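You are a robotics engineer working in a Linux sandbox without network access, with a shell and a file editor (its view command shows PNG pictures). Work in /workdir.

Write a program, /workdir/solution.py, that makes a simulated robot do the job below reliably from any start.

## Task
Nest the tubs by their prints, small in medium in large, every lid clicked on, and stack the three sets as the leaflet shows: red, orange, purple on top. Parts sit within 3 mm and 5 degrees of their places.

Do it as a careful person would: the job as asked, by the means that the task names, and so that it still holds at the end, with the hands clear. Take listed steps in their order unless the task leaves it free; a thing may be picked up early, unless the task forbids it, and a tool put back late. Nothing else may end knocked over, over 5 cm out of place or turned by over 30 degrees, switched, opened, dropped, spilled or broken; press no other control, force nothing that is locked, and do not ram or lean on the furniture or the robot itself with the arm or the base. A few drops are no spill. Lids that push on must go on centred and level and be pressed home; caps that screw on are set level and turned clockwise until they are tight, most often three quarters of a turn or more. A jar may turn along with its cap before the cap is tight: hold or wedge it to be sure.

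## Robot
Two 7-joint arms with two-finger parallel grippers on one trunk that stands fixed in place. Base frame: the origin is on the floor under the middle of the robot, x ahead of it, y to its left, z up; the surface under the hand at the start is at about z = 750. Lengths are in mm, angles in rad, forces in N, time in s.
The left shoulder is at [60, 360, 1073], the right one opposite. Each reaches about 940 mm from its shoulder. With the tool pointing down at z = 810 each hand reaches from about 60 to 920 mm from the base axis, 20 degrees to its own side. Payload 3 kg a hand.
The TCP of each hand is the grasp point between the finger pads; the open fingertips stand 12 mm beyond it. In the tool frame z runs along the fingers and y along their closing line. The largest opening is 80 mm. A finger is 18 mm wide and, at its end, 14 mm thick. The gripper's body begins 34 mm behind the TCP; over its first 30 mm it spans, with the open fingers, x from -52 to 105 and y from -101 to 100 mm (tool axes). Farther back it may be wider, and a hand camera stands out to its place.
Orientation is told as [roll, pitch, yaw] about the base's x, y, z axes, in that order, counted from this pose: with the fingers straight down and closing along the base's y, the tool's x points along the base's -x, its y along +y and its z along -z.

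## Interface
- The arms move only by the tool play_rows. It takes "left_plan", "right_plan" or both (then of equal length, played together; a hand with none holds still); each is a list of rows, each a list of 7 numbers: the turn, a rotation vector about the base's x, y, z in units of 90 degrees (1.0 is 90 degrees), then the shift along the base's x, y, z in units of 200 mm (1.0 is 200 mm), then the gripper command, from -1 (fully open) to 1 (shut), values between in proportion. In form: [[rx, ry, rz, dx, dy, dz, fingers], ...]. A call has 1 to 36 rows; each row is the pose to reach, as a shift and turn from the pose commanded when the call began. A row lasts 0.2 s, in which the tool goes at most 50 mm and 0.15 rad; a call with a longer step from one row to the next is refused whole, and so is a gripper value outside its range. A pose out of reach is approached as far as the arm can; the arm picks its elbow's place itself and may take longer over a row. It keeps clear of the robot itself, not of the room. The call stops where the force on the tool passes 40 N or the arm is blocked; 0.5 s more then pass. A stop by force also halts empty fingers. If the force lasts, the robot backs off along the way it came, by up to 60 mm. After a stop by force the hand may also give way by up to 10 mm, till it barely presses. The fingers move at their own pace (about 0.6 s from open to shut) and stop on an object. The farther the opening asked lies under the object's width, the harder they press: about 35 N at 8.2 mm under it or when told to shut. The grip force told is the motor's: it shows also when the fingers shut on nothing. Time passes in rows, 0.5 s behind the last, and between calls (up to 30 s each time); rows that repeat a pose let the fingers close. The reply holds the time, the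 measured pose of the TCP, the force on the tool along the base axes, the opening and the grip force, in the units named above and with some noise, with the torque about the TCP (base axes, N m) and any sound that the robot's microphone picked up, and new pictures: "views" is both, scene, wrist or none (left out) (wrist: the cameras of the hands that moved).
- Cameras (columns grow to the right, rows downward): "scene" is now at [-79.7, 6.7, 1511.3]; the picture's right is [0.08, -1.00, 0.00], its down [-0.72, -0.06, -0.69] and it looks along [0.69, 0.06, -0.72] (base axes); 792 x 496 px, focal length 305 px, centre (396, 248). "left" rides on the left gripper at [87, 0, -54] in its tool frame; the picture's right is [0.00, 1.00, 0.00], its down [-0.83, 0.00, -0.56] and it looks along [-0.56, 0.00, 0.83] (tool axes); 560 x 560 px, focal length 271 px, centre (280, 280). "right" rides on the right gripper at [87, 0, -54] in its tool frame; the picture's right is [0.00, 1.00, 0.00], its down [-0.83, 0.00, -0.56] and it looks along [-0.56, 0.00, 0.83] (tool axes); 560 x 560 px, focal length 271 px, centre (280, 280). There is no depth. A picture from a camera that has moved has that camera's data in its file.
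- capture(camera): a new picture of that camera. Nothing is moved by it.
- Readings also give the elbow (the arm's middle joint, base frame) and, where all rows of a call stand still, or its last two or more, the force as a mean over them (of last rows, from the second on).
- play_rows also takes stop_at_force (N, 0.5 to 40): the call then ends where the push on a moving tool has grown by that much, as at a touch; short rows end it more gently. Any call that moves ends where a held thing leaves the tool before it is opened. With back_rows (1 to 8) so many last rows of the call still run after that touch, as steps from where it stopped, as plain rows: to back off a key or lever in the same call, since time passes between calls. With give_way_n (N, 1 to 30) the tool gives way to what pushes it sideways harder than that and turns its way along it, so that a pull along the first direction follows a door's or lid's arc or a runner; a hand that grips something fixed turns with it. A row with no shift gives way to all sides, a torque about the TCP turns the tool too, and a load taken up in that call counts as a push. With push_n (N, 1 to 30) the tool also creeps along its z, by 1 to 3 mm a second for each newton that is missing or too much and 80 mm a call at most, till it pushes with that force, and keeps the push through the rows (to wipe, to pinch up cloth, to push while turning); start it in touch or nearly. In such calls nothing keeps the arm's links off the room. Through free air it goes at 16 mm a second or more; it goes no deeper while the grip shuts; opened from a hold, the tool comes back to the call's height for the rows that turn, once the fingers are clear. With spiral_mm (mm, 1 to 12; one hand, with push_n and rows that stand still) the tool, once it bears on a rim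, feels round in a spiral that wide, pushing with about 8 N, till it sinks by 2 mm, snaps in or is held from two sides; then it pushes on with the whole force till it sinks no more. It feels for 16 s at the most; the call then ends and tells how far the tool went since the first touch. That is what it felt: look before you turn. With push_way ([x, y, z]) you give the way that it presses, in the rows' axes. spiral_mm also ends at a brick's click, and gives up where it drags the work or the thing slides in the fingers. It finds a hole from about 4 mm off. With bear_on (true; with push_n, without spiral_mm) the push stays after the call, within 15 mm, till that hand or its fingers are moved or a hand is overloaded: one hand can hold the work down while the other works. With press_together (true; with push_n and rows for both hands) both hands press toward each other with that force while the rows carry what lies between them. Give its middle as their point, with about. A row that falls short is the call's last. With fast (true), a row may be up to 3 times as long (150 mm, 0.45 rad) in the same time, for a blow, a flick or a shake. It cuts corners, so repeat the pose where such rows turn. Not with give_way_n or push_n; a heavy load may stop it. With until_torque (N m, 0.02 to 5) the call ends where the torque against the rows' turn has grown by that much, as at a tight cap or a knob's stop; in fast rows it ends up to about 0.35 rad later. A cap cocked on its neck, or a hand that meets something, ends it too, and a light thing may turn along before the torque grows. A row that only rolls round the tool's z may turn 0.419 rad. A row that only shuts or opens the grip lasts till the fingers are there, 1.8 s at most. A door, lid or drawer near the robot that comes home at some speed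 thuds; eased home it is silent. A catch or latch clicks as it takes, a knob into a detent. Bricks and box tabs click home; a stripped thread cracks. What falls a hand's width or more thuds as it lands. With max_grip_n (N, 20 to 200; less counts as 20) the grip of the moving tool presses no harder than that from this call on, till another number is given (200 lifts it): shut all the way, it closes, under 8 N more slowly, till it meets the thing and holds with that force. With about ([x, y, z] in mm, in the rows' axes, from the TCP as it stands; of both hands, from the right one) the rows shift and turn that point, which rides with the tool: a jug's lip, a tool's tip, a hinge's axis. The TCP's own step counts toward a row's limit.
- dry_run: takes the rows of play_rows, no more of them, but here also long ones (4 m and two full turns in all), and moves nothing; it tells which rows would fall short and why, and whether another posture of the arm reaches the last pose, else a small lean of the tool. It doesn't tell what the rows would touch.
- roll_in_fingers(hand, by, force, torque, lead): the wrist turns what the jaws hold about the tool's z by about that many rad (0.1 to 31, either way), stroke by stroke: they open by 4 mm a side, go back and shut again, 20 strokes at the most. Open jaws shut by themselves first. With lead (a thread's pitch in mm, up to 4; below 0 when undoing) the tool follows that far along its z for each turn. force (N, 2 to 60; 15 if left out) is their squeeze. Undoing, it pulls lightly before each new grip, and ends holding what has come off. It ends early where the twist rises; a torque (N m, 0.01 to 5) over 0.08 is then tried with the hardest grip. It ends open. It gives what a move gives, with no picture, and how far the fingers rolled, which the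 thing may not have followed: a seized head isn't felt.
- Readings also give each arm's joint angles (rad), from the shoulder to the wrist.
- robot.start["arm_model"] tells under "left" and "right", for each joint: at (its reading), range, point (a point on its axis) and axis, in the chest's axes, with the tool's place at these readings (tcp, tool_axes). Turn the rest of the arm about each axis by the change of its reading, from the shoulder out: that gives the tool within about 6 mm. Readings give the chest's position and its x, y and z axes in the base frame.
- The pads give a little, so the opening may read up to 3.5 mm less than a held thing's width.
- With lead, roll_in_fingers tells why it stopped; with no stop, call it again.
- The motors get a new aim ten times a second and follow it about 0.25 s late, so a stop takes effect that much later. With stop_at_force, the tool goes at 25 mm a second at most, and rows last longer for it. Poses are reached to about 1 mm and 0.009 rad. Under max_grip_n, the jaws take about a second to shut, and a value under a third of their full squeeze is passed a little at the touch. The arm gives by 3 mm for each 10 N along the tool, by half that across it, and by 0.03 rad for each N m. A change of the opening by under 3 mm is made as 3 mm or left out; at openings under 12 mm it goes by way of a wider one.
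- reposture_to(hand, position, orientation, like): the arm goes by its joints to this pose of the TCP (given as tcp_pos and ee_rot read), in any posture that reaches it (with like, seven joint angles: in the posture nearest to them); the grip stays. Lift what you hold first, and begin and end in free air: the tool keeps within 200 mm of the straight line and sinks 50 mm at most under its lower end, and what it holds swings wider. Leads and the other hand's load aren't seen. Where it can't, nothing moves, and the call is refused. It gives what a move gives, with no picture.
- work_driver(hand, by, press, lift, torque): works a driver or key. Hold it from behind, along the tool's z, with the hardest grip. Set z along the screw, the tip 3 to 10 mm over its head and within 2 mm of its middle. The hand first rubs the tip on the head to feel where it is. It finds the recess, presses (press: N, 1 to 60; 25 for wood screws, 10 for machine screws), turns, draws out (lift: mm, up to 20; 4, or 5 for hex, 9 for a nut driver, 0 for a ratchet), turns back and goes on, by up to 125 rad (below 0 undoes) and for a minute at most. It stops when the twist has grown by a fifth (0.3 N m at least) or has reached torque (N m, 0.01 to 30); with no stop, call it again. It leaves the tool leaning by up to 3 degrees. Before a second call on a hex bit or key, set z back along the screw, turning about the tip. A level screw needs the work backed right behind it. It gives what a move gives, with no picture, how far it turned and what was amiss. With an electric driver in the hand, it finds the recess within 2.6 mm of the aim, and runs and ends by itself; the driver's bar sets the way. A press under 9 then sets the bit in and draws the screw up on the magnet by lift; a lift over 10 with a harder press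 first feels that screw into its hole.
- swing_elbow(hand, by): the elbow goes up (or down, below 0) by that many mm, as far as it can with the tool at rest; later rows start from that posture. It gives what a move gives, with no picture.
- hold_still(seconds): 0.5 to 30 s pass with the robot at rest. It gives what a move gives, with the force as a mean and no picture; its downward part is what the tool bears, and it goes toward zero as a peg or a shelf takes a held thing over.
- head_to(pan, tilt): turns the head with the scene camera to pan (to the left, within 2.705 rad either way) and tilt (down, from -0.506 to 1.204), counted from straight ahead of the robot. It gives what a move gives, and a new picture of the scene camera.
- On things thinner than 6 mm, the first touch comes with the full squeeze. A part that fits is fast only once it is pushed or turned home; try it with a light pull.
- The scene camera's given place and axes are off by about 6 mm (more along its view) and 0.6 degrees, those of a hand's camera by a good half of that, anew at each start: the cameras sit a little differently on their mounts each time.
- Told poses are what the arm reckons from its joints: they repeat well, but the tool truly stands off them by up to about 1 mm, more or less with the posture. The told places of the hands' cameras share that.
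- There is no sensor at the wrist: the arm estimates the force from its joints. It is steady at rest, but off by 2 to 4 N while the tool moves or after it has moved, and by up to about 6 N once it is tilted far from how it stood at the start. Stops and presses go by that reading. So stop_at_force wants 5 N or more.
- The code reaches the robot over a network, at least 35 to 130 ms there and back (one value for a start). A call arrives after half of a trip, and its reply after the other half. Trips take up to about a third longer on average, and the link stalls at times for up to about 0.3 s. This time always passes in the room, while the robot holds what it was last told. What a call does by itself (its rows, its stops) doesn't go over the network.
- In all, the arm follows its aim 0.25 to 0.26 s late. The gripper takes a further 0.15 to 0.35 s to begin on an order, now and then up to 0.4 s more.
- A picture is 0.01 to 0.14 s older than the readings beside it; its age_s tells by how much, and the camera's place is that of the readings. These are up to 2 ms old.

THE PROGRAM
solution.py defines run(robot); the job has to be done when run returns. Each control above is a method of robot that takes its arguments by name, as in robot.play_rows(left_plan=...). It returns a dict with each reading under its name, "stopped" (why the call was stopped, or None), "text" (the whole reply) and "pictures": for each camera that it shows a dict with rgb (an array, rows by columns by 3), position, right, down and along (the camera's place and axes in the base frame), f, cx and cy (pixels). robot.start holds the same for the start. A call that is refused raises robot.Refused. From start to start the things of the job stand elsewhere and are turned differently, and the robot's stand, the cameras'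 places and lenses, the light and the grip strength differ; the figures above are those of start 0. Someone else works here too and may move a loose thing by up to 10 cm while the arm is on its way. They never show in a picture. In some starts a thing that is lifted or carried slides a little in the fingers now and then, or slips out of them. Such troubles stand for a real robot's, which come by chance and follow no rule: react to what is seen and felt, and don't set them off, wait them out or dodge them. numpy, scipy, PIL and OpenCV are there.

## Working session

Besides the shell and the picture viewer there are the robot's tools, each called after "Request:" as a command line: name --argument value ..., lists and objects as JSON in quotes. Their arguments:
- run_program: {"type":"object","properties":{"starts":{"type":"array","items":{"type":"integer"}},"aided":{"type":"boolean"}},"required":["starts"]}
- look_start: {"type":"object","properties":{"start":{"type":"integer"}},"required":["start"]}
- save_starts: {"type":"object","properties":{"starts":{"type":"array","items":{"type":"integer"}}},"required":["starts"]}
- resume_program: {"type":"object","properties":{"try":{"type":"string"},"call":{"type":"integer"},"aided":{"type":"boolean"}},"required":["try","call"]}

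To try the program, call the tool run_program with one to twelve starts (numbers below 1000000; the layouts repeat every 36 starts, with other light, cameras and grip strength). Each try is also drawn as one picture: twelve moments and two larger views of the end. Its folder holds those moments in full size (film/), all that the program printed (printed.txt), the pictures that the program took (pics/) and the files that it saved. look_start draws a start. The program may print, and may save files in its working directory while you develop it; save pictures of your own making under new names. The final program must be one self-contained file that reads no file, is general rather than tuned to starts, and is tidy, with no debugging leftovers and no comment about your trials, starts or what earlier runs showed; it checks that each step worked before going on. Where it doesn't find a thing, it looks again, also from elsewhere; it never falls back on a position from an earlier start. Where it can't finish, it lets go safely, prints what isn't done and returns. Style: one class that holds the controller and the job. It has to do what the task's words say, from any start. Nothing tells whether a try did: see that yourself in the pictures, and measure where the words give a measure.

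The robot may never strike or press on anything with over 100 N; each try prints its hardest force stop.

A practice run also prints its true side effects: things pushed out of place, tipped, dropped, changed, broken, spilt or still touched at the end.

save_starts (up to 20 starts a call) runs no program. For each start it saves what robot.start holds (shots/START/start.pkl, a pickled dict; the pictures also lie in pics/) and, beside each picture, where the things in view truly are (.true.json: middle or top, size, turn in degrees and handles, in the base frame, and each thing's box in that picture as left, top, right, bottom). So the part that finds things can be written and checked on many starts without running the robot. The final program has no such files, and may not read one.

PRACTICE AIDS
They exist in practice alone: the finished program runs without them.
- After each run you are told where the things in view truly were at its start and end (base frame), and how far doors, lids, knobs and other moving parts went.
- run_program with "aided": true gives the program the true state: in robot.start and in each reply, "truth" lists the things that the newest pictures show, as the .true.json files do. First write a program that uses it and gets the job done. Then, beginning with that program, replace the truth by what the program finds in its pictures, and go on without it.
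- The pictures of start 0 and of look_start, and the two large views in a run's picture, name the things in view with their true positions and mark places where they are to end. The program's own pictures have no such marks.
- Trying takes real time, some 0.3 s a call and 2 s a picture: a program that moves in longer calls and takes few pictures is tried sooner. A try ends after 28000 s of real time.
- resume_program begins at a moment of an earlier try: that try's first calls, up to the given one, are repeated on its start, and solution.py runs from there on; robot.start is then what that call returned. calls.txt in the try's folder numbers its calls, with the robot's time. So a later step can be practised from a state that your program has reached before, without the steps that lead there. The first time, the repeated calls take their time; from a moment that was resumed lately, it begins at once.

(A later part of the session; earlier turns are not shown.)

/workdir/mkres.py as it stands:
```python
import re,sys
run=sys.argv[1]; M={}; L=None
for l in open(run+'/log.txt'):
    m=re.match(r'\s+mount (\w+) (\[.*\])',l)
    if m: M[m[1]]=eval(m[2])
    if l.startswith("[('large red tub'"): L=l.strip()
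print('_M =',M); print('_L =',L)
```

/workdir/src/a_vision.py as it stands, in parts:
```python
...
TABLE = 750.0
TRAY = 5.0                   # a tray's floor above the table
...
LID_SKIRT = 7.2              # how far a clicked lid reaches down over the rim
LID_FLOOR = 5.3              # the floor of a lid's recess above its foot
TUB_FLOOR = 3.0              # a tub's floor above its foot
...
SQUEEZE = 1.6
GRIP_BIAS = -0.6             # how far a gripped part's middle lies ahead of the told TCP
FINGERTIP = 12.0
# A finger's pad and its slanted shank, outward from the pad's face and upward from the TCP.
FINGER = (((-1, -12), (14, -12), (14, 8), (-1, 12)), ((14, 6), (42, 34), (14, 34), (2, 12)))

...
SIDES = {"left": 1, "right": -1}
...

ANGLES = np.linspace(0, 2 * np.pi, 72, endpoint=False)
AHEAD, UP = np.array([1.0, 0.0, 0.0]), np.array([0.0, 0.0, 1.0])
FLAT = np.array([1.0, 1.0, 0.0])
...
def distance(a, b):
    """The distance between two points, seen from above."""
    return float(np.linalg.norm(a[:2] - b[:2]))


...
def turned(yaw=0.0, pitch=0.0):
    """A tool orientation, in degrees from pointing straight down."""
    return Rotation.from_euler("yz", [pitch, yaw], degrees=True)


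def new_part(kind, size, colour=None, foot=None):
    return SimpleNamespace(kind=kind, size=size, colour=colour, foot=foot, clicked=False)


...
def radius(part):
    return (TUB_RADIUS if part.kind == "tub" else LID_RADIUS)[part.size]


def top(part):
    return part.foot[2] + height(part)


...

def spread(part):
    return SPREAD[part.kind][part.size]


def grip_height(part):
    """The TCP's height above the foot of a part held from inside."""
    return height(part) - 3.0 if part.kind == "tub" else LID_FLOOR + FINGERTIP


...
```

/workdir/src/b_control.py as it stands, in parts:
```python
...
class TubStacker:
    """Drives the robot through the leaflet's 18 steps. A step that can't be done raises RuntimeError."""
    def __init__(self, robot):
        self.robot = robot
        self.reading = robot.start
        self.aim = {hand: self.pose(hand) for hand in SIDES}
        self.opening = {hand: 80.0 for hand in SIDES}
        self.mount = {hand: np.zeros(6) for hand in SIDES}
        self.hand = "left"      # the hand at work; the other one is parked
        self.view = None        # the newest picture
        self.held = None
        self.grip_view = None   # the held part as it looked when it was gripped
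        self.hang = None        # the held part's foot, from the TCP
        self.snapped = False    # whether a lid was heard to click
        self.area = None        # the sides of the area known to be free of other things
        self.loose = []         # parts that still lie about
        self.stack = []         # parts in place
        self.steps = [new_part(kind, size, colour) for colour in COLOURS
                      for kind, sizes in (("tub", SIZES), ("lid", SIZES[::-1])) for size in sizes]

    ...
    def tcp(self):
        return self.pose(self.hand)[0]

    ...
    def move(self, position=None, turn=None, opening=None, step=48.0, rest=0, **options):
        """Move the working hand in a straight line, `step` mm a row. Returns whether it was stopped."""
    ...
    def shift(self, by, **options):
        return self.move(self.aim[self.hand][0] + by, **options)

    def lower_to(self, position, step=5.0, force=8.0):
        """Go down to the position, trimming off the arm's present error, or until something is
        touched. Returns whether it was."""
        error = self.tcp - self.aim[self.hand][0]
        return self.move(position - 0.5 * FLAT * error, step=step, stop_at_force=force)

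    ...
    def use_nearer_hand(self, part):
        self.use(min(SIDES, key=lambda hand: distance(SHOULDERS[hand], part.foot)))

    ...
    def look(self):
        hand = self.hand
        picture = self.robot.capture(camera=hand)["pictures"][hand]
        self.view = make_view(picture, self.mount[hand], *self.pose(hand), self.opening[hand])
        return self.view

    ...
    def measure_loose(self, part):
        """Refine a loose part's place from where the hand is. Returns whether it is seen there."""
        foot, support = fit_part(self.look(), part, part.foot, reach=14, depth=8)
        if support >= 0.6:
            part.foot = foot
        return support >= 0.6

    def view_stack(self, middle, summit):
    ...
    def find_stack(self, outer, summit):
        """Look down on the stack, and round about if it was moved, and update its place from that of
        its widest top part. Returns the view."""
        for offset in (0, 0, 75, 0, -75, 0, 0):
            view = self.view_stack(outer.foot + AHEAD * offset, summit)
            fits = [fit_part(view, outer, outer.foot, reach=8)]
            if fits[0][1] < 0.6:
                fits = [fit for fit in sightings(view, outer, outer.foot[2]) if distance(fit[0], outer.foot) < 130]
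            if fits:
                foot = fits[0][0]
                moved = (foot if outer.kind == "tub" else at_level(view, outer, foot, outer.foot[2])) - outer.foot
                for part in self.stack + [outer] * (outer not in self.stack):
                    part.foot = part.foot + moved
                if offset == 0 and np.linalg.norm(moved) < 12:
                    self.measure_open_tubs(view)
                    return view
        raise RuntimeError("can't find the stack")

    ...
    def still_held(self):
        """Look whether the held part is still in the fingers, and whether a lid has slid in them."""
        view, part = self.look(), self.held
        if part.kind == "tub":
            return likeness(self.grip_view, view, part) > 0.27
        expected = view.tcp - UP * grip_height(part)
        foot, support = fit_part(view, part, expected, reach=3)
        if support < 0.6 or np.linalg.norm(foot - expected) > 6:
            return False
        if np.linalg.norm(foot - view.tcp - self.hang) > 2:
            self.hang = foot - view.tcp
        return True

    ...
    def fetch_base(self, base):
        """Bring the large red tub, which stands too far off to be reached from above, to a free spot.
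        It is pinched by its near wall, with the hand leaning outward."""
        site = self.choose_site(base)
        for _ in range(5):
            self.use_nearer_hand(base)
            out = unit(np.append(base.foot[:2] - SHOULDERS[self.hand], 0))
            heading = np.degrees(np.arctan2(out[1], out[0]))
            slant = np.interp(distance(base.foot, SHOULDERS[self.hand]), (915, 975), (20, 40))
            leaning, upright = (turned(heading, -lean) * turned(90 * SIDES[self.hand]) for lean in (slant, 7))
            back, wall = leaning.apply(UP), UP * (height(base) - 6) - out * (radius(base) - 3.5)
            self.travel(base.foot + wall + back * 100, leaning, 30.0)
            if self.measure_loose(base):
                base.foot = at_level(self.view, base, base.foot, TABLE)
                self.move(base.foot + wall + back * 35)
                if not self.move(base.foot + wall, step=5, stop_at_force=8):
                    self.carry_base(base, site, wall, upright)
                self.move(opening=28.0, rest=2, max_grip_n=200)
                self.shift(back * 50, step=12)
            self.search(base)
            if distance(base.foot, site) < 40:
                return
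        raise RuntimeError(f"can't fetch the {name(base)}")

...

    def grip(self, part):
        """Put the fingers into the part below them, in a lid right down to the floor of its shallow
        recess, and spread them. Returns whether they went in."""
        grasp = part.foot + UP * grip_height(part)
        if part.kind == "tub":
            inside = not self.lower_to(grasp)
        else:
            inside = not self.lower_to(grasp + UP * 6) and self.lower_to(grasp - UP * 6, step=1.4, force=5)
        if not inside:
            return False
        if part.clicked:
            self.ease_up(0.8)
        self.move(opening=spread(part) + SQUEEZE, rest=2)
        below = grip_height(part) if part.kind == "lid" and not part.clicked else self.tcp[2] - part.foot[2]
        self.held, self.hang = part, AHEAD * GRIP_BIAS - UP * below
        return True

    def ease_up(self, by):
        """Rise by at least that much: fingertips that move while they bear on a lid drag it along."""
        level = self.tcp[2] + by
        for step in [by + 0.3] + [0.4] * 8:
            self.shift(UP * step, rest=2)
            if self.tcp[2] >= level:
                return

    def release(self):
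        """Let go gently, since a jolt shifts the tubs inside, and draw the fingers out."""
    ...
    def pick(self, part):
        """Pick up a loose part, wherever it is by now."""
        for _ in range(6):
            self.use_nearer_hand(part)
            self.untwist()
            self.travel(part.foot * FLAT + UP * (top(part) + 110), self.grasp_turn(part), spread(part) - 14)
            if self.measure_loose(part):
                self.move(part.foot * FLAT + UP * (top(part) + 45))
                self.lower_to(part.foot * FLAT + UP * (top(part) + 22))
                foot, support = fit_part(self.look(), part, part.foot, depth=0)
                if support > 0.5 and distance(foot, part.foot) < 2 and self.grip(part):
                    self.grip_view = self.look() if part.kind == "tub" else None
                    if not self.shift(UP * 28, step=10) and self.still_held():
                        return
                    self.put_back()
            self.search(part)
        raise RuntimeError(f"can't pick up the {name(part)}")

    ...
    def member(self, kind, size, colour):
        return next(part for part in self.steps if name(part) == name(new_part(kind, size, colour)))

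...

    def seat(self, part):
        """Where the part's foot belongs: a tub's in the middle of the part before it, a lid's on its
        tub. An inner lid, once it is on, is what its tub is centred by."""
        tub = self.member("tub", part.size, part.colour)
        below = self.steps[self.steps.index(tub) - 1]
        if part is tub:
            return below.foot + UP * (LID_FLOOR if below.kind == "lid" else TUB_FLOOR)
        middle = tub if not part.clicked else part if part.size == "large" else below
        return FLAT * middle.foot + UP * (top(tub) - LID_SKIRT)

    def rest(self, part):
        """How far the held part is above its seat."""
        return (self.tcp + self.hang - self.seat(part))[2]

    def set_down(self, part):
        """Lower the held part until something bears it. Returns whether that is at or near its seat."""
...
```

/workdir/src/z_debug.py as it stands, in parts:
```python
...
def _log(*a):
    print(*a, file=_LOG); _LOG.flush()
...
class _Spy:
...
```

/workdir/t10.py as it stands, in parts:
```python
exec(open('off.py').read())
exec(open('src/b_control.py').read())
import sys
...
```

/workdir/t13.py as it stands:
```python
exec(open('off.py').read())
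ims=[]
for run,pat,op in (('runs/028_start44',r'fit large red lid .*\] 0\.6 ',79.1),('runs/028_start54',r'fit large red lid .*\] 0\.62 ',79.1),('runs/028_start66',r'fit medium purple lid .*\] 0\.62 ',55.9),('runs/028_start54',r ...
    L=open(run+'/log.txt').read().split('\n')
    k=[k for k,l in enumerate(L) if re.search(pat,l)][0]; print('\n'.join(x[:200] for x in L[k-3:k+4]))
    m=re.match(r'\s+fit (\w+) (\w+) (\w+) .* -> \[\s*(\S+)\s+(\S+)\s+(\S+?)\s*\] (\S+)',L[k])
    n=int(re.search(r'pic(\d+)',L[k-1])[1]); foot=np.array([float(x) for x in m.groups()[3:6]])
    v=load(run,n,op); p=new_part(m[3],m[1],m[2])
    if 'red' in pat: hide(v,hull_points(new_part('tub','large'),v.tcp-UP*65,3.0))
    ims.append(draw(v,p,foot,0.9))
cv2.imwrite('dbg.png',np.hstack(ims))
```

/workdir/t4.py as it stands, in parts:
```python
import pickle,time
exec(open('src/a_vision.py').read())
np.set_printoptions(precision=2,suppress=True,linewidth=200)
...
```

View /workdir/dbg.png

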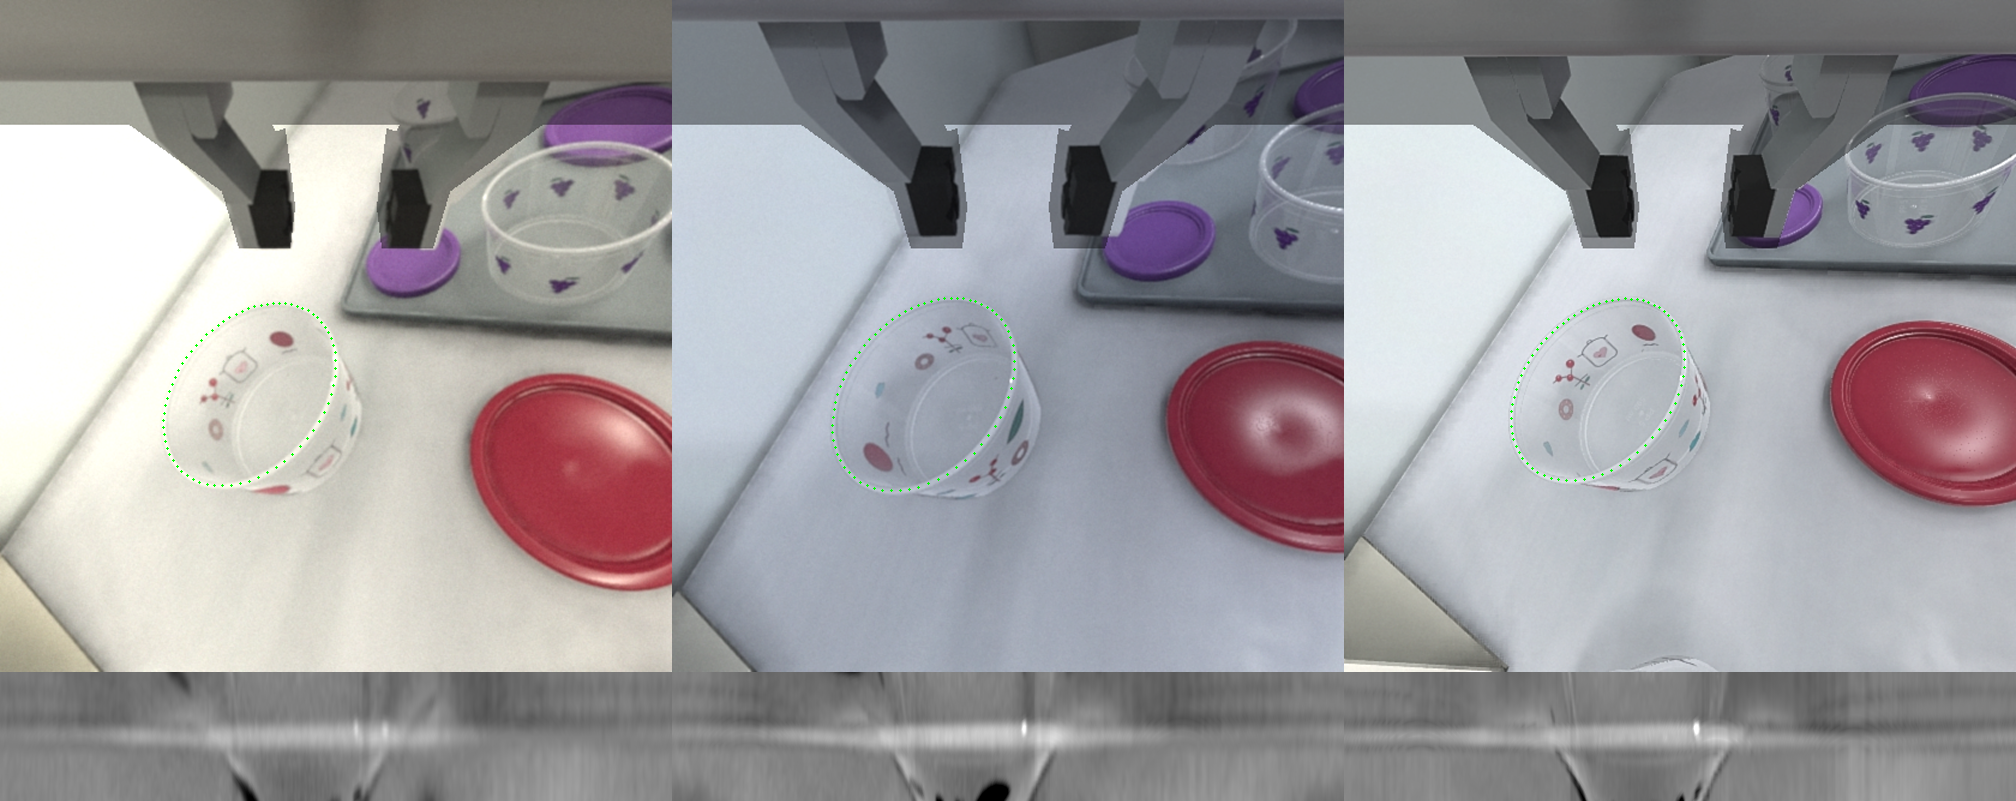

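```bash
cd /workdir && sed -i "s/n=int(re.search(r'pic(\\\\d+)',L\[k-1\])\[1\])/n=int(re.findall(r'pic(\\\\d+)',' '.join(L[k-3:k]))[-1])/" t13.py && python3 t13.py >/dev/null; sed -n '1125,1216p' runs/028_start54/log.txt | cut -c1-200 | sed 's/TRUTH.*oLt/TRUTH oLt/'
```

```text
     fit medium orange lid from [689.4 513.2 781.3] -> [689.16 513.72 782.1 ] 1.0 ('TRUE', [690.0, 514.0], [783.0, 792.0], 0)
  still_held => True
     hang [ -0.6  -0.  -17.3]
  pick => None
bring medium orange lid
find_stack large orange tub 
  #478 t=629 l [689.4, 514.0, 1069.6] [-0.002, -0.003, 1.569] F[1.0, 0.6, -0.2] w54.9 0.0 q[ 0.04  0.32 -0.32]  
  #479 t=632 l [551.7, -82.7, 1117.8] [0.004, 0.002, 0.003] F[-0.4, 0.8, -1.0] w54.9 0.1 q[0.57 0.34 0.2 ]  
  #480 capture pic101
     fit large orange tub from [471.37 -83.41 815.16] -> [470.83 -84.51 815.78] 1.0 ('TRUE', [472.0, -83.0], [816.0, 885.0], 0)
     fit medium orange tub from [471.74 -86.41 818.78] -> [471.68 -86.37 818.78] 1.0 ('TRUE', [473.0, -85.0], [819.0, 876.0], 0)
  find_stack => 
  #481 t=634 l [471.6, -85.6, 1117.2] [0.002, 0.0, 0.005] F[0.3, -0.5, -1.4] w54.9 0.0 q[0.6  0.15 0.24]  
       TRUTH oLt(472,-83,850|69 
  #482 t=635 l [472.5, -86.3, 913.3] [0.002, 0.002, 0.003] F[0.3, 1.4, -0.3] w54.9 0.2 q[0.61 0.38 0.22]  
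       TRUTH oLt(472,-83,850|69 
still_held
  #483 capture pic102
       TRUTH oLt(472,-83,850|69 
     fit medium orange lid from [472.5 -86.3 896. ] -> [473.2  -85.99 895.31] 0.81 ('TRUE', [474.0, -87.0], [895.0, 906.0], 0)
  still_held => True
     hang [ -0.6  -0.  -17.3]
set_down medium orange lid
  #484 t=637 l [472.9, -86.4, 898.0] [-0.004, 0.0, 0.003] F[2.0, 0.1, -0.3] w55.1 0.0 q[0.62 0.41 0.22]  stopped in row 4 (left hand): the force on the tool changed by as much
       TRUTH oLt(472,-84,850|69 
  set_down => False
     landed [ 0.62 -0.03 13.12]
  #485 t=639 l [472.2, -86.0, 912.9] [-0.002, 0.0, 0.003] F[1.2, 0.2, -0.1] w55.1 0.0 q[0.61 0.38 0.22]  
       TRUTH oLt(472,-84,850|69 
find_stack large orange tub 
  #486 t=640 l [471.8, -85.4, 1070.1] [-0.002, 0.0, 0.003] F[0.4, 0.5, -1.7] w55.1 0.1 q[0.59 0.18 0.25]  
       TRUTH oLt(472,-84,850|69 
  #487 t=642 l [550.3, -84.1, 1118.7] [0.007, 0.002, 0.003] F[1.9, -1.2, -1.6] w55.1 0.1 q[0.56 0.34 0.21]  
       TRUTH oLt(472,-84,850|69 
  #488 capture pic103
     fit large orange tub from [470.83 -84.51 815.78] -> [471.96 -85.33 816.05] 1.0 ('TRUE', [472.0, -84.0], [816.0, 885.0], 1)
     fit medium orange tub from [472.81 -87.19 819.05] -> [473.14 -87.48 819.05] 1.0 ('TRUE', [474.0, -87.0], [819.0, 876.0], 1)
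  find_stack => 
  #489 t=643 l [471.9, -86.8, 1118.9] [0.007, -0.002, 0.004] F[1.0, -1.7, -1.1] w55.1 0.1 q[0.59 0.16 0.25]  
       TRUTH oLt(472,-84,850|69 
  #490 t=645 l [472.3, -87.0, 913.6] [0.007, 0.0, 0.004] F[-0.5, 0.7, -0.6] w55.1 0.1 q[0.61 0.39 0.23]  
       TRUTH oLt(472,-84,850|69 
still_held
  #491 capture pic104
       TRUTH oLt(472,-84,850|69 
     fit medium orange lid from [472.3 -87.  896.3] -> [473.05 -86.75 894.4 ] 0.58 ('TRUE', [473.0, -87.0], [891.0, 911.0], 6)
  still_held => False
     hang [ -0.6  -0.  -17.3]
set_down medium orange lid
  #492 t=646 l [473.6, -87.6, 897.5] [0.002, -0.004, 0.004] F[-1.0, 1.8, 6.1] w54.9 0.1 q[0.61 0.42 0.23]  
       TRUTH oLt(473,-85,850|
  #493 t=648 l [473.6, -87.7, 896.6] [-0.003, -0.007, 0.004] F[-1.0, -0.2, -0.5] w55.1 0.2 q[0.61 0.41 0.23]  stopped in row 5 (left hand): the force on the tool changed by as much
       TRUTH oLt(473,-86,850|69 
  set_down => False
     landed [-0.14 -0.22 11.45]
  #494 t=649 l [473.5, -87.2, 911.6] [0.005, 0.003, -0.005] F[-0.3, 0.6, -1.5] w55.1 0.0 q[0.6  0.39 0.23]  
       TRUTH oLt(473,-86,850|69 
  bring => False
put_back
grasp_turn medium orange lid
  grasp_turn => [ 0.  0. 90.]
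  #495 t=651 l [473.1, -87.3, 1049.7] [0.005, 0.003, -0.005] F[-0.6, 0.1, -0.4] w55.1 0.0 q[0.58 0.21 0.26]  
       TRUTH oLt(473,-86,850|69 
  #496 t=655 l [689.8, 514.0, 1050.1] [0.003, 0.016, 1.567] F[1.5, -1.8, -0.9] w55.1 0.1 q[-0.01  0.34 -0.26]  
       TRUTH oLt(473,-86,850|69 
  #497 t=657 l [689.3, 513.6, 852.7] [0.002, 0.012, 1.564] F[-0.7, 0.5, -0.1] w55.1 0.1 q[-0.04  0.6  -0.22]  
  #498 t=661 l [689.4, 513.9, 772.4] [0.003, 0.014, 1.565] F[-0.3, -0.1, -0.1] w55.1 0.2 q[-0.07  0.76 -0.18]  
  #499 t=663 l [689.5, 513.9, 773.7] [0.004, 0.012, 1.566] F[0.3, -0.3, -1.9] w55.1 0.0 q[-0.07  0.76 -0.18]  
  #500 t=666 l [689.5, 513.7, 773.6] [0.003, 0.003, 1.565] F[-0.5, -0.9, -2.0] w53.0 0.0 q[-0.06  0.76 -0.19]  
  #501 t=667 l [689.5, 513.7, 775.7] [0.004, 0.004, 1.564] F[-0.2, -1.0, -1.7] w53.0 0.0 q[-0.06  0.75 -0.19]  
  #502 t=668 l [689.2, 514.2, 775.4] [0.004, 0.012, 1.563] F[-0.6, -1.1, -1.0] w46.1 0.1 q[-0.07  0.75 -0.18]  
  #503 t=670 l [689.7, 514.3, 795.7] [0.002, 0.012, 1.563] F[0.4, 0.1, -1.8] w46.1 0.0 q[-0.06  0.71 -0.2 ]  
  put_back => None
true_up medium orange lid
inspect medium orange lid
find_stack large orange tub 
  #504 t=671 l [688.6, 513.8, 1023.7] [0.004, 0.012, 1.563] F[0.4, -0.2, -1.2] w46.1 0.0 q[ 0.    0.35 -0.28]  
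  #505 t=674 l [526.3, -84.3, 1023.6] [0.009, 0.01, -0.009] F[0.7, -0.3, 0.4] w46.1 0.1 q[0.54 0.35 0.25]  
  #506 capture pic105
     fit large orange tub from [471.96 -85.33 816.05] -> [472.27 -86.76 815.52] 1.0 ('TRUE', [473.0, -86.0], [816.0, 885.0], 0)
     fit medium orange tub from [473.45 -88.91 818.52] -> [473.76 -89.2  818.52] 1.0 ('TRUE', [475.0, -88.0], [819.0, 876.0], 0)
  find_stack => 
     fit medium orange lid from [473.45 -88.91 867.32] -> [462.63 -81.79 859.04] 0.14 ('TRUE', [690.0, 514.0], [755.0, 764.0], 0)
  inspect => False
SUM medium orange lid left NOT SEEN rest 11.5  to seat [-0.63  1.72  0.52] to base [ 2.51 -1.63] base z 749.4 t 674.5
  true_up => False
search medium orange lid
  #507 t=676 l [526.1, -84.6, 1030.5] [0.003, 0.01, -0.005] F[0.6, -1.3, -0.5] w46.1 0.1 q[0.54 0.34 0.25]  
  #508 t=679 l [699.0, 514.6, 1030.6] [0.0, 0.011, -0.007] F[2.2, -0.8, -1.1] w80.1 0.0 q[-0.12  0.38 -0.14]  
  #509 capture pic106
  search => None
pick medium orange lid
```

View /workdir/dbg.png

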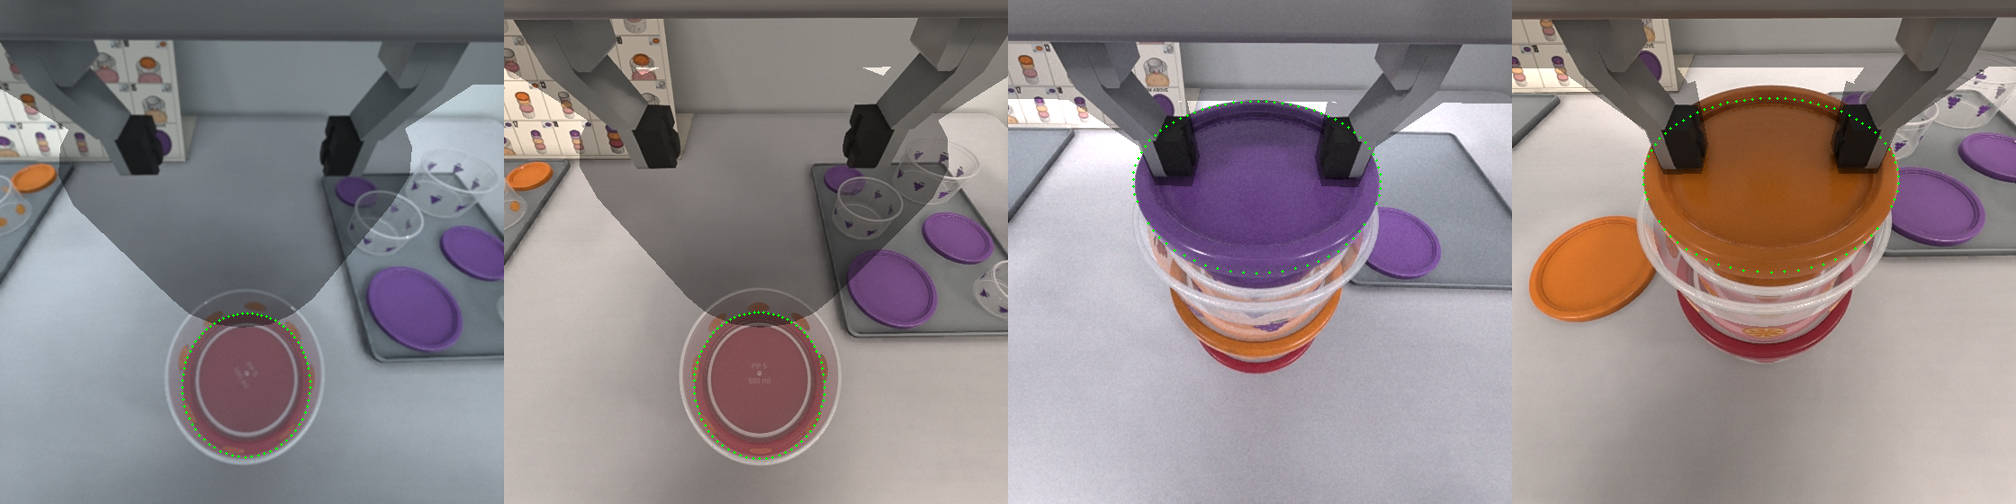

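```bash
cd /workdir && cp src/b_control.py src/b_control_v028.py && cp src/a_vision.py src/a_vision_v028.py && python3 - <<'E'
import re
a=open('src/a_vision.py').read(); b=open('src/b_control.py').read()
def rep(s,o,n):
    assert s.count(o)==1,(s.count(o),o); return s.replace(o,n)
a=rep(a,'''FINGERTIP = 12.0
''','''FINGERTIP = 12.0
HOVER = 1.4                  # how far the fingertips stay above the recess floor of a lid on a tray
''')
a=rep(a,'''ANGLES = np.linspace''','''SEEN = 0.45                  # the least support of a fit that confirms a part where it is expected

ANGLES = np.linspace''')
a=rep(a,'''def spread(part):''','''def on_table(part):
    return part.foot[2] < TABLE + TRAY / 2


def spread(part):''')
b=rep(b,'''        self.hand = "left"      # the hand''','''        self.height_error = {hand: 0.0 for hand in SIDES}   # of the told TCP, as felt on the table
        self.hand = "left"      # the hand''')
b=rep(b,'''        if support >= 0.6:
            part.foot = foot
        return support >= 0.6
''','''        if support > SEEN:
            part.foot = foot
        return support > SEEN
''')
b=rep(b,"if fits[0][1] < 0.6:","if fits[0][1] < SEEN:")
b=rep(b,'''        if support < 0.6 or np.linalg.norm(foot - expected) > 6:
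            return False
        if np.linalg.norm(foot - view.tcp - self.hang) > 2:
''','''        if support < SEEN or np.linalg.norm(foot - expected) > 8:
            return False
        if support > 0.8 and distance(foot, view.tcp + self.hang) > 2:
''')
b=rep(b,'''        for _ in range(5):
            self.use_nearer_hand(base)''','''        for standoff in (100, 75, 125, 85, 110):
            self.use_nearer_hand(base)''')
b=rep(b,"wall + back * 100, leaning","wall + back * standoff, leaning")
b=rep(b,b[b.index("    def grip(self, part):"):b.index("    def ease_up")],'''    def grip(self, part, hover=False):
        """Put the fingers into the part below them and spread them. Returns whether they went in.
        In a lid they feel for the floor of its shallow recess, or with `hover` stop just above it."""
        grasp = part.foot + UP * grip_height(part)
        if self.lower_to(grasp + UP * (7 if part.kind == "lid" else 0)):
            return False
        if hover:
            level = TABLE + TRAY + grip_height(part) + self.height_error[self.hand] + HOVER
            self.lower_to(grasp * FLAT + UP * level, step=1.4, force=5)
        elif part.kind == "lid":
            if not self.lower_to(grasp - UP * 6, step=1.4, force=5):
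                return False
            if on_table(part):
                self.height_error[self.hand] = np.clip(self.tcp[2] - TABLE - grip_height(part), -1.8, 1.2)
            if part.clicked:
                self.ease_up(0.8)
        self.move(opening=spread(part) + SQUEEZE, rest=2)
        if part.kind == "lid" and not part.clicked:
            below = grip_height(part) + self.height_error[self.hand]
        else:
            below = self.tcp[2] - part.foot[2]
        self.held, self.hang = part, AHEAD * GRIP_BIAS - UP * below
        return True

''')
b=rep(b,'''        """Pick up a loose part, wherever it is by now."""
        for _ in range(6):
''','''        """Pick up a loose part, wherever it is by now. A lid on a tray is not pressed on at first,
        since it can jump away."""
        for attempt in range(6):
''')
b=rep(b,'''                if support > 0.5 and distance(foot, part.foot) < 2 and self.grip(part):
''','''                hover = part.kind == "lid" and not on_table(part) and attempt < 3
                if support > SEEN and distance(foot, part.foot) < 2 and self.grip(part, hover):
''')
b=rep(b,'''        self.lower_to(grasp)
        self.release()
''','''        self.lower_to(grasp + UP * 3)
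        self.release()
''')
b=rep(b,b[b.index("    def seat(self, part):"):b.index("    def rest(self")],'''    def seat(self, part):
        """Where the part's foot belongs: a tub's in the middle of the part before it, a lid's on its tub.
        An inner lid has to pass the outer tub's rim, and once it is on, its tub is centred by it."""
        tub = self.member("tub", part.size, part.colour)
        below = self.steps[self.steps.index(tub) - 1]
        if part is tub:
            return below.foot + UP * (LID_FLOOR if below.kind == "lid" else TUB_FLOOR)
        if part.size == "large":
            middle = part.foot if part.clicked else tub.foot
        else:
            room = 0 if part.clicked else radius(below) - radius(part) - 4.5
            middle = below.foot + (tub.foot - below.foot) * room / max(room, distance(tub.foot, below.foot), 1)
        return FLAT * middle + UP * (top(tub) - LID_SKIRT)

''')
open('src/a_vision.py','w').write(a); open('src/b_control.py','w').write(b)
E
cat > src/x_exp9.py <<'E'

def run(robot):
    global _SPY, HOVER
    try:
        _SPY = _Spy(robot)
        j = TubStacker(_SPY); j.hand = "left"; j.opening["left"] = 40.3
        j.mount = {h: np.array(m) for h, m in _M.items()}
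        j.height_error["left"] = -0.9
        lid = new_part("lid", "medium", "orange")
        def T():
            return {t["name"]: t for t in j.reading["truth"]}
        def st():
            t = T()
            return [(t[n]["centre"], t[n]["tilt"], t[n]["yaw"]) for n in ("medium orange lid", "orange tub tray") if n in t]
        def ev(tag):
            s = j.reading["stopped"] or ""
            if s or abs(j.load) > 8: _log("RESULT EVENT", tag, j.tcp, j.reading["left_contact_force"], s[40:90], st()); return True
            return False
        j.shift(UP * 60); j.look(); j.shift(-UP * 45)
        rng = np.random.default_rng(2)
        bias = np.array([-1.5, -0.6, 0])
        def centre(): return np.array([*T()["medium orange lid"]["centre"][:2], 0.0])
        def restore():
            t = T()
            want = np.array([692.0, 519.0, 0])
            dy = (-90 - t["medium orange lid"]["yaw"] + 9) % 18 - 9
            yaw = j.aim["left"][1].as_euler("xyz", degrees=True)[2] + dy
            if t["medium orange lid"]["centre"][2] > 764:
                j.move(want + bias + UP * (j.tcp[2] - (t["medium orange lid"]["centre"][2] - 760) + 1.8), turned(yaw), step=4)
            j.move(opening=spread(lid) - 14, rest=1); j.shift(UP * 8); ev("restore")
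        for k in range(13):
            for HOVER, yaw in ((1.4, 90), (1.4, 81), (0.9, 72), (1.4, 90), (2.4, 90), (1.4, 90)):
                if "medium orange lid" not in T(): j.shift(UP * 60); j.look()
                lid.foot = centre() + bias + FLAT * rng.normal(0, 0.5, 3) + UP * 755; before = st()
                j.aim["left"] = j.aim["left"]
                if yaw != 90 or abs(j.aim["left"][1].as_euler("xyz", degrees=True)[2] - 90) > 1: j.move(lid.foot + UP * 27, turned(yaw))
                ok = j.grip(lid, True); z = j.tcp[2]; e = ev("grip")
                j.shift(UP * 10, step=10); e = ev("lift") or e
                if HOVER > 2:
                    j.shift(UP * 200); j.shift(np.array([-150.0, -200, 0]), turn=turned(0)); j.shift(np.array([150.0, 200, 0]), turn=turned(90)); j.shift(-UP * 200)
                _log("RESULT", HOVER, yaw, ok, "z %.1f" % z, "E" * e, before[0], "tcp %.1f" % j.tcp[2], st())
                restore()
    except Exception:
        traceback.print_exc(file=sys.stdout)
E
python3 mkres.py runs/028_start54 > /tmp/m.py; cat src/a_vision.py src/b_control.py src/z_debug.py /tmp/m.py src/x_exp9.py > solution.py && python3 -m py_compile solution.py && echo ok; grep -h -A12 "^set_down .* lid" runs/028_start39/log.txt | grep landed | head -30
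```

```text
ok
     landed [ 0.4  -0.34  5.05]
     landed [-0.08  0.14  0.75]
     landed [-0.08  0.14  0.75]
     landed [-0.59  0.14 -0.1 ]
     landed [ 0.51 -0.56 -0.3 ]
     landed [ 0.31 -0.06 -0.4 ]
     landed [ 0.31 -0.06 -0.4 ]
     landed [ 0.54 -0.28  0.1 ]
     landed [-0.16  0.02 -0.1 ]
     landed [-0.16  0.02 -0.1 ]
     landed [-0.01 -0.64  0.  ]
     landed [ 0.09 -0.24 -0.1 ]
     landed [ 0.09 -0.24 -0.1 ]
     landed [ 0.43 -0.06  4.72]
     landed [-0.47  0.07  0.62]
     landed [-0.47  0.07  0.62]
     landed [ 0.12 -0.81  6.9 ]
     landed [-0.1  -0.58  4.7 ]
     landed [0.68 0.32 0.6 ]
     landed [-0.62 -0.08  0.6 ]
     landed [-0.62 -0.08  0.6 ]
     landed [-0.07  0.42 -0.2 ]
     landed [-0.07  0.42 -0.2 ]
     landed [ 0.63 -0.06  5.11]
     landed [ 0.32 -0.73  0.91]
     landed [ 0.22 -0.23  0.81]
     landed [ 0.22 -0.23  0.81]
     landed [ 0.56 -0.32  5.14]
     landed [-0.14 -0.14  3.94]
     landed [ 0.21  0.24 -0.16]
```

Request:
resume_program --try "028_start54" --call 455 --aided true

```text
start 54: the program ran to its end; ended at 1444 s after 641 calls; force stops 0; side effects: none; picture: runs/031_start54/film.png
truly, at the start (base frame, mm): large printed tub middle [882.0, -97.0, 784.0], turned -29.0 degrees; medium printed tub middle [777.0, 89.0, 778.0], turned -91.0 degrees; small printed tub middle [655.0, 120.0, 772.0], turned -166.0 degrees; large orange print tub middle [816.0, 511.0, 789.0], turned -90.0 degrees; medium orange print tub middle [731.0, 369.0, 783.0], turned -90.0 degrees; small orange print tub middle [585.0, 529.0, 777.0], turned -90.0 degrees; large grape print tub middle [804.0, -397.0, 789.0], turned -89.0 degrees; medium grape print tub middle [717.0, -256.0, 783.0], turned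 -89.0 degrees; small grape print tub middle [573.0, -417.0, 777.0], turned -89.0 degrees; large lid middle [791.0, 220.0, 755.0], turned -91.0 degrees; medium lid middle [711.0, -113.0, 755.0], turned -91.0 degrees; small lid middle [657.0, 1.0, 755.0], turned -102.0 degrees; large orange lid middle [606.0, 383.0, 760.0], turned -90.0 degrees; medium orange lid middle [692.0, 519.0, 760.0], turned -90.0 degrees; small orange lid middle [834.0, 367.0, 760.0], turned -90.0 degrees; large purple lid middle [592.0, -271.0, 760.0], turned -89.0 degrees
truly, at the end (base frame, mm): large printed tub middle [472.0, -83.0, 784.0], turned -26.0 degrees; medium printed tub middle [473.0, -82.0, 781.0], turned -90.0 degrees; small printed tub middle [472.0, -82.0, 778.0], turned -165.0 degrees; large orange print tub middle [472.0, -83.0, 850.0], turned -90.0 degrees; medium orange print tub middle [473.0, -85.0, 847.0], turned -90.0 degrees; small orange print tub middle [472.0, -85.0, 844.0], turned -179.0 degrees; large grape print tub middle [804.0, -397.0, 789.0], turned -89.0 degrees; medium grape print tub middle [717.0, -256.0, 783.0], turned -89.0 degrees; small grape print tub middle [573.0, -417.0, 777.0], turned -89.0 degrees; large lid middle [472.0, -83.0, 816.0], turned -161.0 degrees; large orange lid middle [606.0, 383.0, 760.0], turned -90.0 degrees; medium orange lid middle [692.0, 518.0, 760.0], turned -54.0 degrees; small orange lid middle [472.0, -85.0, 864.0], turned -90.0 degrees; large purple lid middle [592.0, -271.0, 760.0], turned -89.0 degrees; medium purple lid middle [680.0, -406.0, 760.0], turned -89.0 degrees; small purple lid middle [820.0, -253.0, 760.0], turned -89.0 degrees
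```

```bash
cd /workdir && grep RESULT runs/031_start54/log.txt | cut -c1-170; cat runs/031_start54/printed.txt | head
```

```text
RESULT 1.4 90 True z 772.8  ([692.0, 519.0, 760.0], 0, -90.0) tcp 781.8 [([691.0, 519.0, 769.0], 0, -90.0)]
RESULT 1.4 81 True z 772.4  ([691.0, 519.0, 760.0], 0, -90.0) tcp 781.8 [([689.0, 519.0, 769.0], 0, -90.0)]
RESULT 0.9 72 True z 771.9  ([691.0, 518.0, 760.0], 0, -90.0) tcp 781.8 [([691.0, 519.0, 770.0], 0, -90.0)]
RESULT 1.4 90 True z 772.5  ([691.0, 519.0, 760.0], 0, -90.0) tcp 782.1 [([690.0, 519.0, 769.0], 0, -90.0)]
RESULT 2.4 90 True z 773.5  ([691.0, 519.0, 760.0], 0, -90.0) tcp 783.5 [([690.0, 519.0, 770.0], 0, -91.0)]
RESULT 1.4 90 True z 772.1  ([691.0, 519.0, 760.0], 0, -90.0) tcp 782.0 [([690.0, 519.0, 769.0], 0, -90.0)]
RESULT 1.4 90 True z 772.6  ([691.0, 519.0, 760.0], 0, -90.0) tcp 782.0 [([690.0, 519.0, 769.0], 0, -90.0)]
RESULT 1.4 81 True z 772.7  ([691.0, 518.0, 760.0], 0, -90.0) tcp 782.2 [([690.0, 519.0, 769.0], 0, -90.0)]
RESULT 0.9 72 True z 772.0  ([691.0, 520.0, 760.0], 0, -90.0) tcp 781.2 [([689.0, 520.0, 769.0], 0, -90.0)]
RESULT 1.4 90 True z 772.8  ([691.0, 519.0, 760.0], 0, -90.0) tcp 782.1 [([689.0, 519.0, 769.0], 0, -90.0)]
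RESULT 2.4 90 True z 773.5  ([691.0, 519.0, 760.0], 0, -90.0) tcp 783.1 [([691.0, 519.0, 769.0], 0, -90.0)]
RESULT 1.4 90 True z 772.3  ([690.0, 519.0, 760.0], 0, -90.0) tcp 782.4 [([689.0, 519.0, 770.0], 0, -90.0)]
RESULT 1.4 90 True z 772.5  ([691.0, 519.0, 760.0], 0, -90.0) tcp 782.4 [([690.0, 519.0, 770.0], 0, -90.0)]
RESULT 1.4 81 True z 772.4  ([691.0, 519.0, 760.0], 0, -90.0) tcp 782.1 [([689.0, 519.0, 769.0], 0, -90.0)]
RESULT 0.9 72 True z 772.4  ([691.0, 518.0, 760.0], 0, -90.0) tcp 781.2 [([690.0, 519.0, 769.0], 0, -90.0)]
RESULT 1.4 90 True z 772.2  ([691.0, 520.0, 760.0], 0, -90.0) tcp 782.7 [([690.0, 520.0, 770.0], 0, -91.0)]
RESULT 2.4 90 True z 773.8  ([690.0, 519.0, 760.0], 0, -90.0) tcp 784.2 [([688.0, 518.0, 770.0], 0, -91.0)]
RESULT 1.4 90 True z 772.3  ([691.0, 519.0, 760.0], 0, -89.0) tcp 782.1 [([689.0, 518.0, 770.0], 0, -90.0)]
RESULT 1.4 90 True z 772.4  ([691.0, 518.0, 760.0], 0, -90.0) tcp 781.9 [([690.0, 519.0, 769.0], 0, -90.0)]
RESULT 1.4 81 True z 772.9  ([691.0, 519.0, 760.0], 0, -90.0) tcp 782.2 [([690.0, 519.0, 769.0], 0, -90.0)]
RESULT 0.9 72 True z 772.0  ([691.0, 519.0, 760.0], 0, -90.0) tcp 781.4 [([689.0, 516.0, 769.0], 0, -89.0)]
RESULT 1.4 90 True z 772.5  ([690.0, 517.0, 760.0], 0, -90.0) tcp 782.1 [([689.0, 517.0, 769.0], 0, -90.0)]
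RESULT 2.4 90 True z 773.6  ([691.0, 518.0, 760.0], 0, -90.0) tcp 783.4 [([689.0, 518.0, 770.0], 0, -90.0)]
RESULT 1.4 90 True z 772.0  ([690.0, 520.0, 760.0], 0, -90.0) tcp 782.2 [([690.0, 520.0, 770.0], 0, -90.0)]
RESULT 1.4 90 True z 772.6  ([690.0, 519.0, 760.0], 0, -90.0) tcp 781.7 [([688.0, 519.0, 769.0], 0, -90.0)]
RESULT 1.4 81 True z 772.7  ([690.0, 519.0, 760.0], 0, -90.0) tcp 781.4 [([688.0, 519.0, 769.0], 0, -90.0)]
RESULT 0.9 72 True z 783.6  ([690.0, 519.0, 760.0], 0, -90.0) tcp 793.0 [([721.0, 523.0, 760.0], 0, -51.0)]
RESULT 1.4 90 True z 772.4  ([721.0, 523.0, 760.0], 0, -51.0) tcp 781.9 [([720.0, 523.0, 769.0], 0, -51.0)]
RESULT 2.4 90 True z 773.8  ([694.0, 522.0, 760.0], 0, -48.0) tcp 784.1 [([694.0, 522.0, 770.0], 0, -49.0)]
RESULT 1.4 90 True z 772.6  ([691.0, 519.0, 760.0], 0, -53.0) tcp 782.6 [([690.0, 518.0, 770.0], 0, -53.0)]
RESULT 1.4 90 True z 772.8  ([691.0, 518.0, 760.0], 0, -54.0) tcp 782.2 [([691.0, 518.0, 769.0], 0, -54.0)]
RESULT 1.4 81 True z 772.4  ([691.0, 519.0, 760.0], 0, -54.0) tcp 782.5 [([690.0, 519.0, 770.0], 0, -54.0)]
RESULT 0.9 72 True z 772.1  ([691.0, 519.0, 760.0], 0, -54.0) tcp 781.9 [([691.0, 519.0, 770.0], 0, -54.0)]
RESULT 1.4 90 True z 772.3  ([692.0, 519.0, 760.0], 0, -54.0) tcp 782.5 [([690.0, 519.0, 770.0], 0, -55.0)]
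RESULT 2.4 90 True z 773.5  ([691.0, 519.0, 760.0], 0, -54.0) tcp 783.4 [([690.0, 519.0, 770.0], 0, -55.0)]
RESULT 1.4 90 True z 772.6  ([691.0, 519.0, 760.0], 0, -54.0) tcp 781.5 [([691.0, 519.0, 769.0], 0, -54.0)]
RESULT 1.4 90 True z 773.1  ([691.0, 519.0, 760.0], 0, -54.0) tcp 783.0 [([691.0, 519.0, 770.0], 0, -54.0)]
RESULT 1.4 81 True z 772.4  ([691.0, 518.0, 760.0], 0, -54.0) tcp 782.6 [([689.0, 519.0, 770.0], 0, -54.0)]
RESULT 0.9 72 True z 772.0  ([691.0, 520.0, 760.0], 0, -54.0) tcp 781.6 [([690.0, 520.0, 770.0], 0, -54.0)]
RESULT 1.4 90 True z 772.7  ([691.0, 519.0, 760.0], 0, -54.0) tcp 783.2 [([690.0, 519.0, 770.0], 0, -54.0)]
RESULT 2.4 90 True z 774.0  ([691.0, 518.0, 760.0], 0, -54.0) tcp 784.1 [([690.0, 518.0, 770.0], 0, -54.0)]
RESULT 1.4 90 True z 773.2  ([691.0, 519.0, 760.0], 0, -54.0) tcp 782.0 [([690.0, 519.0, 769.0], 0, -54.0)]
RESULT 1.4 90 True z 772.7  ([691.0, 519.0, 760.0], 0, -54.0) tcp 782.7 [([690.0, 519.0, 770.0], 0, -55.0)]
RESULT 1.4 81 True z 772.5  ([691.0, 518.0, 760.0], 0, -54.0) tcp 782.6 [([690.0, 518.0, 770.0], 0, -54.0)]
RESULT 0.9 72 True z 772.3  ([691.0, 519.0, 760.0], 0, -54.0) tcp 781.7 [([691.0, 519.0, 769.0], 0, -54.0)]
RESULT 1.4 90 True z 772.7  ([691.0, 518.0, 760.0], 0, -54.0) tcp 782.4 [([690.0, 518.0, 769.0], 0, -54.0)]
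RESULT 2.4 90 True z 773.7  ([691.0, 518.0, 760.0], 0, -54.0) tcp 783.2 [([690.0, 518.0, 769.0], 0, -54.0)]
RESULT 1.4 90 True z 773.0  ([691.0, 519.0, 760.0], 0, -54.0) tcp 782.3 [([690.0, 519.0, 769.0], 0, -54.0)]
RESULT 1.4 90 True z 772.5  ([691.0, 519.0, 760.0], 0, -54.0) tcp 782.5 [([689.0, 519.0, 769.0], 0, -54.0)]
RESULT 1.4 81 True z 773.2  ([691.0, 519.0, 760.0], 0, -54.0) tcp 782.6 [([691.0, 518.0, 769.0], 0, -54.0)]
RESULT 0.9 72 True z 772.2  ([691.0, 518.0, 760.0], 0, -54.0) tcp 781.7 [([689.0, 519.0, 769.0], 0, -54.0)]
RESULT 1.4 90 True z 772.7  ([691.0, 518.0, 760.0], 0, -54.0) tcp 782.3 [([690.0, 518.0, 769.0], 0, -54.0)]
RESULT 2.4 90 True z 773.8  ([691.0, 519.0, 760.0], 0, -54.0) tcp 784.1 [([690.0, 519.0, 770.0], 0, -54.0)]
RESULT 1.4 90 True z 772.5  ([691.0, 518.0, 760.0], 0, -54.0) tcp 782.5 [([690.0, 518.0, 770.0], 0, -54.0)]
RESULT 1.4 90 True z 772.6  ([691.0, 519.0, 760.0], 0, -54.0) tcp 782.2 [([690.0, 519.0, 769.0], 0, -54.0)]
RESULT 1.4 81 True z 773.0  ([691.0, 519.0, 760.0], 0, -54.0) tcp 782.8 [([690.0, 520.0, 770.0], 0, -55.0)]
RESULT 0.9 72 True z 772.2  ([692.0, 520.0, 760.0], 0, -54.0) tcp 782.5 [([691.0, 520.0, 770.0], 0, -54.0)]
RESULT 1.4 90 True z 772.6  ([691.0, 519.0, 760.0], 0, -54.0) tcp 782.3 [([690.0, 519.0, 769.0], 0, -54.0)]
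RESULT 2.4 90 True z 773.9  ([692.0, 519.0, 760.0], 0, -54.0) tcp 783.6 [([691.0, 519.0, 770.0], 0, -54.0)]
RESULT 1.4 90 True z 772.5  ([692.0, 518.0, 760.0], 0, -54.0) tcp 782.5 [([691.0, 519.0, 770.0], 0, -54.0)]
RESULT 1.4 90 True z 773.1  ([691.0, 520.0, 760.0], 0, -54.0) tcp 782.1 [([690.0, 520.0, 769.0], 0, -54.0)]
RESULT 1.4 81 True z 772.7  ([691.0, 520.0, 760.0], 0, -54.0) tcp 782.1 [([690.0, 520.0, 769.0], 0, -54.0)]
RESULT 0.9 72 True z 772.5  ([692.0, 519.0, 760.0], 0, -54.0) tcp 781.3 [([692.0, 519.0, 769.0], 0, -54.0)]
RESULT 1.4 90 True z 772.5  ([691.0, 518.0, 760.0], 0, -54.0) tcp 782.8 [([690.0, 518.0, 770.0], 0, -54.0)]
RESULT 2.4 90 True z 773.9  ([692.0, 519.0, 760.0], 0, -54.0) tcp 784.0 [([692.0, 520.0, 770.0], 0, -54.0)]
RESULT 1.4 90 True z 772.2  ([691.0, 520.0, 760.0], 0, -54.0) tcp 782.6 [([691.0, 520.0, 770.0], 0, -54.0)]
RESULT 1.4 90 True z 772.8  ([691.0, 518.0, 760.0], 0, -54.0) tcp 782.3 [([691.0, 519.0, 769.0], 0, -54.0)]
RESULT 1.4 81 True z 773.0  ([691.0, 520.0, 760.0], 0, -54.0) tcp 782.5 [([690.0, 521.0, 770.0], 0, -54.0)]
RESULT 0.9 72 True z 772.2  ([691.0, 519.0, 760.0], 0, -54.0) tcp 782.3 [([691.0, 519.0, 770.0], 0, -54.0)]
RESULT 1.4 90 True z 772.4  ([691.0, 519.0, 760.0], 0, -54.0) tcp 782.6 [([689.0, 519.0, 770.0], 0, -54.0)]
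RESULT 2.4 90 True z 774.1  ([691.0, 519.0, 760.0], 0, -54.0) tcp 784.3 [([691.0, 519.0, 770.0], 0, -54.0)]
RESULT 1.4 90 True z 772.8  ([692.0, 519.0, 760.0], 0, -54.0) tcp 782.2 [([691.0, 519.0, 769.0], 0, -54.0)]
RESULT 1.4 90 True z 772.5  ([692.0, 519.0, 760.0], 0, -54.0) tcp 782.0 [([690.0, 519.0, 770.0], 0, -54.0)]
RESULT 1.4 81 True z 772.7  ([691.0, 519.0, 760.0], 0, -54.0) tcp 782.5 [([690.0, 518.0, 770.0], 0, -54.0)]
RESULT 0.9 72 True z 771.7  ([692.0, 518.0, 760.0], 0, -54.0) tcp 781.8 [([691.0, 518.0, 770.0], 0, -54.0)]
RESULT 1.4 90 True z 772.5  ([692.0, 520.0, 760.0], 0, -54.0) tcp 782.3 [([692.0, 520.0, 770.0], 0, -54.0)]
RESULT 2.4 90 True z 773.9  ([692.0, 519.0, 760.0], 0, -54.0) tcp 784.0 [([693.0, 520.0, 770.0], 0, -54.0)]
RESULT 1.4 90 True z 773.1  ([691.0, 519.0, 760.0], 0, -54.0) tcp 782.6 [([692.0, 519.0, 769.0], 0, -54.0)]
```

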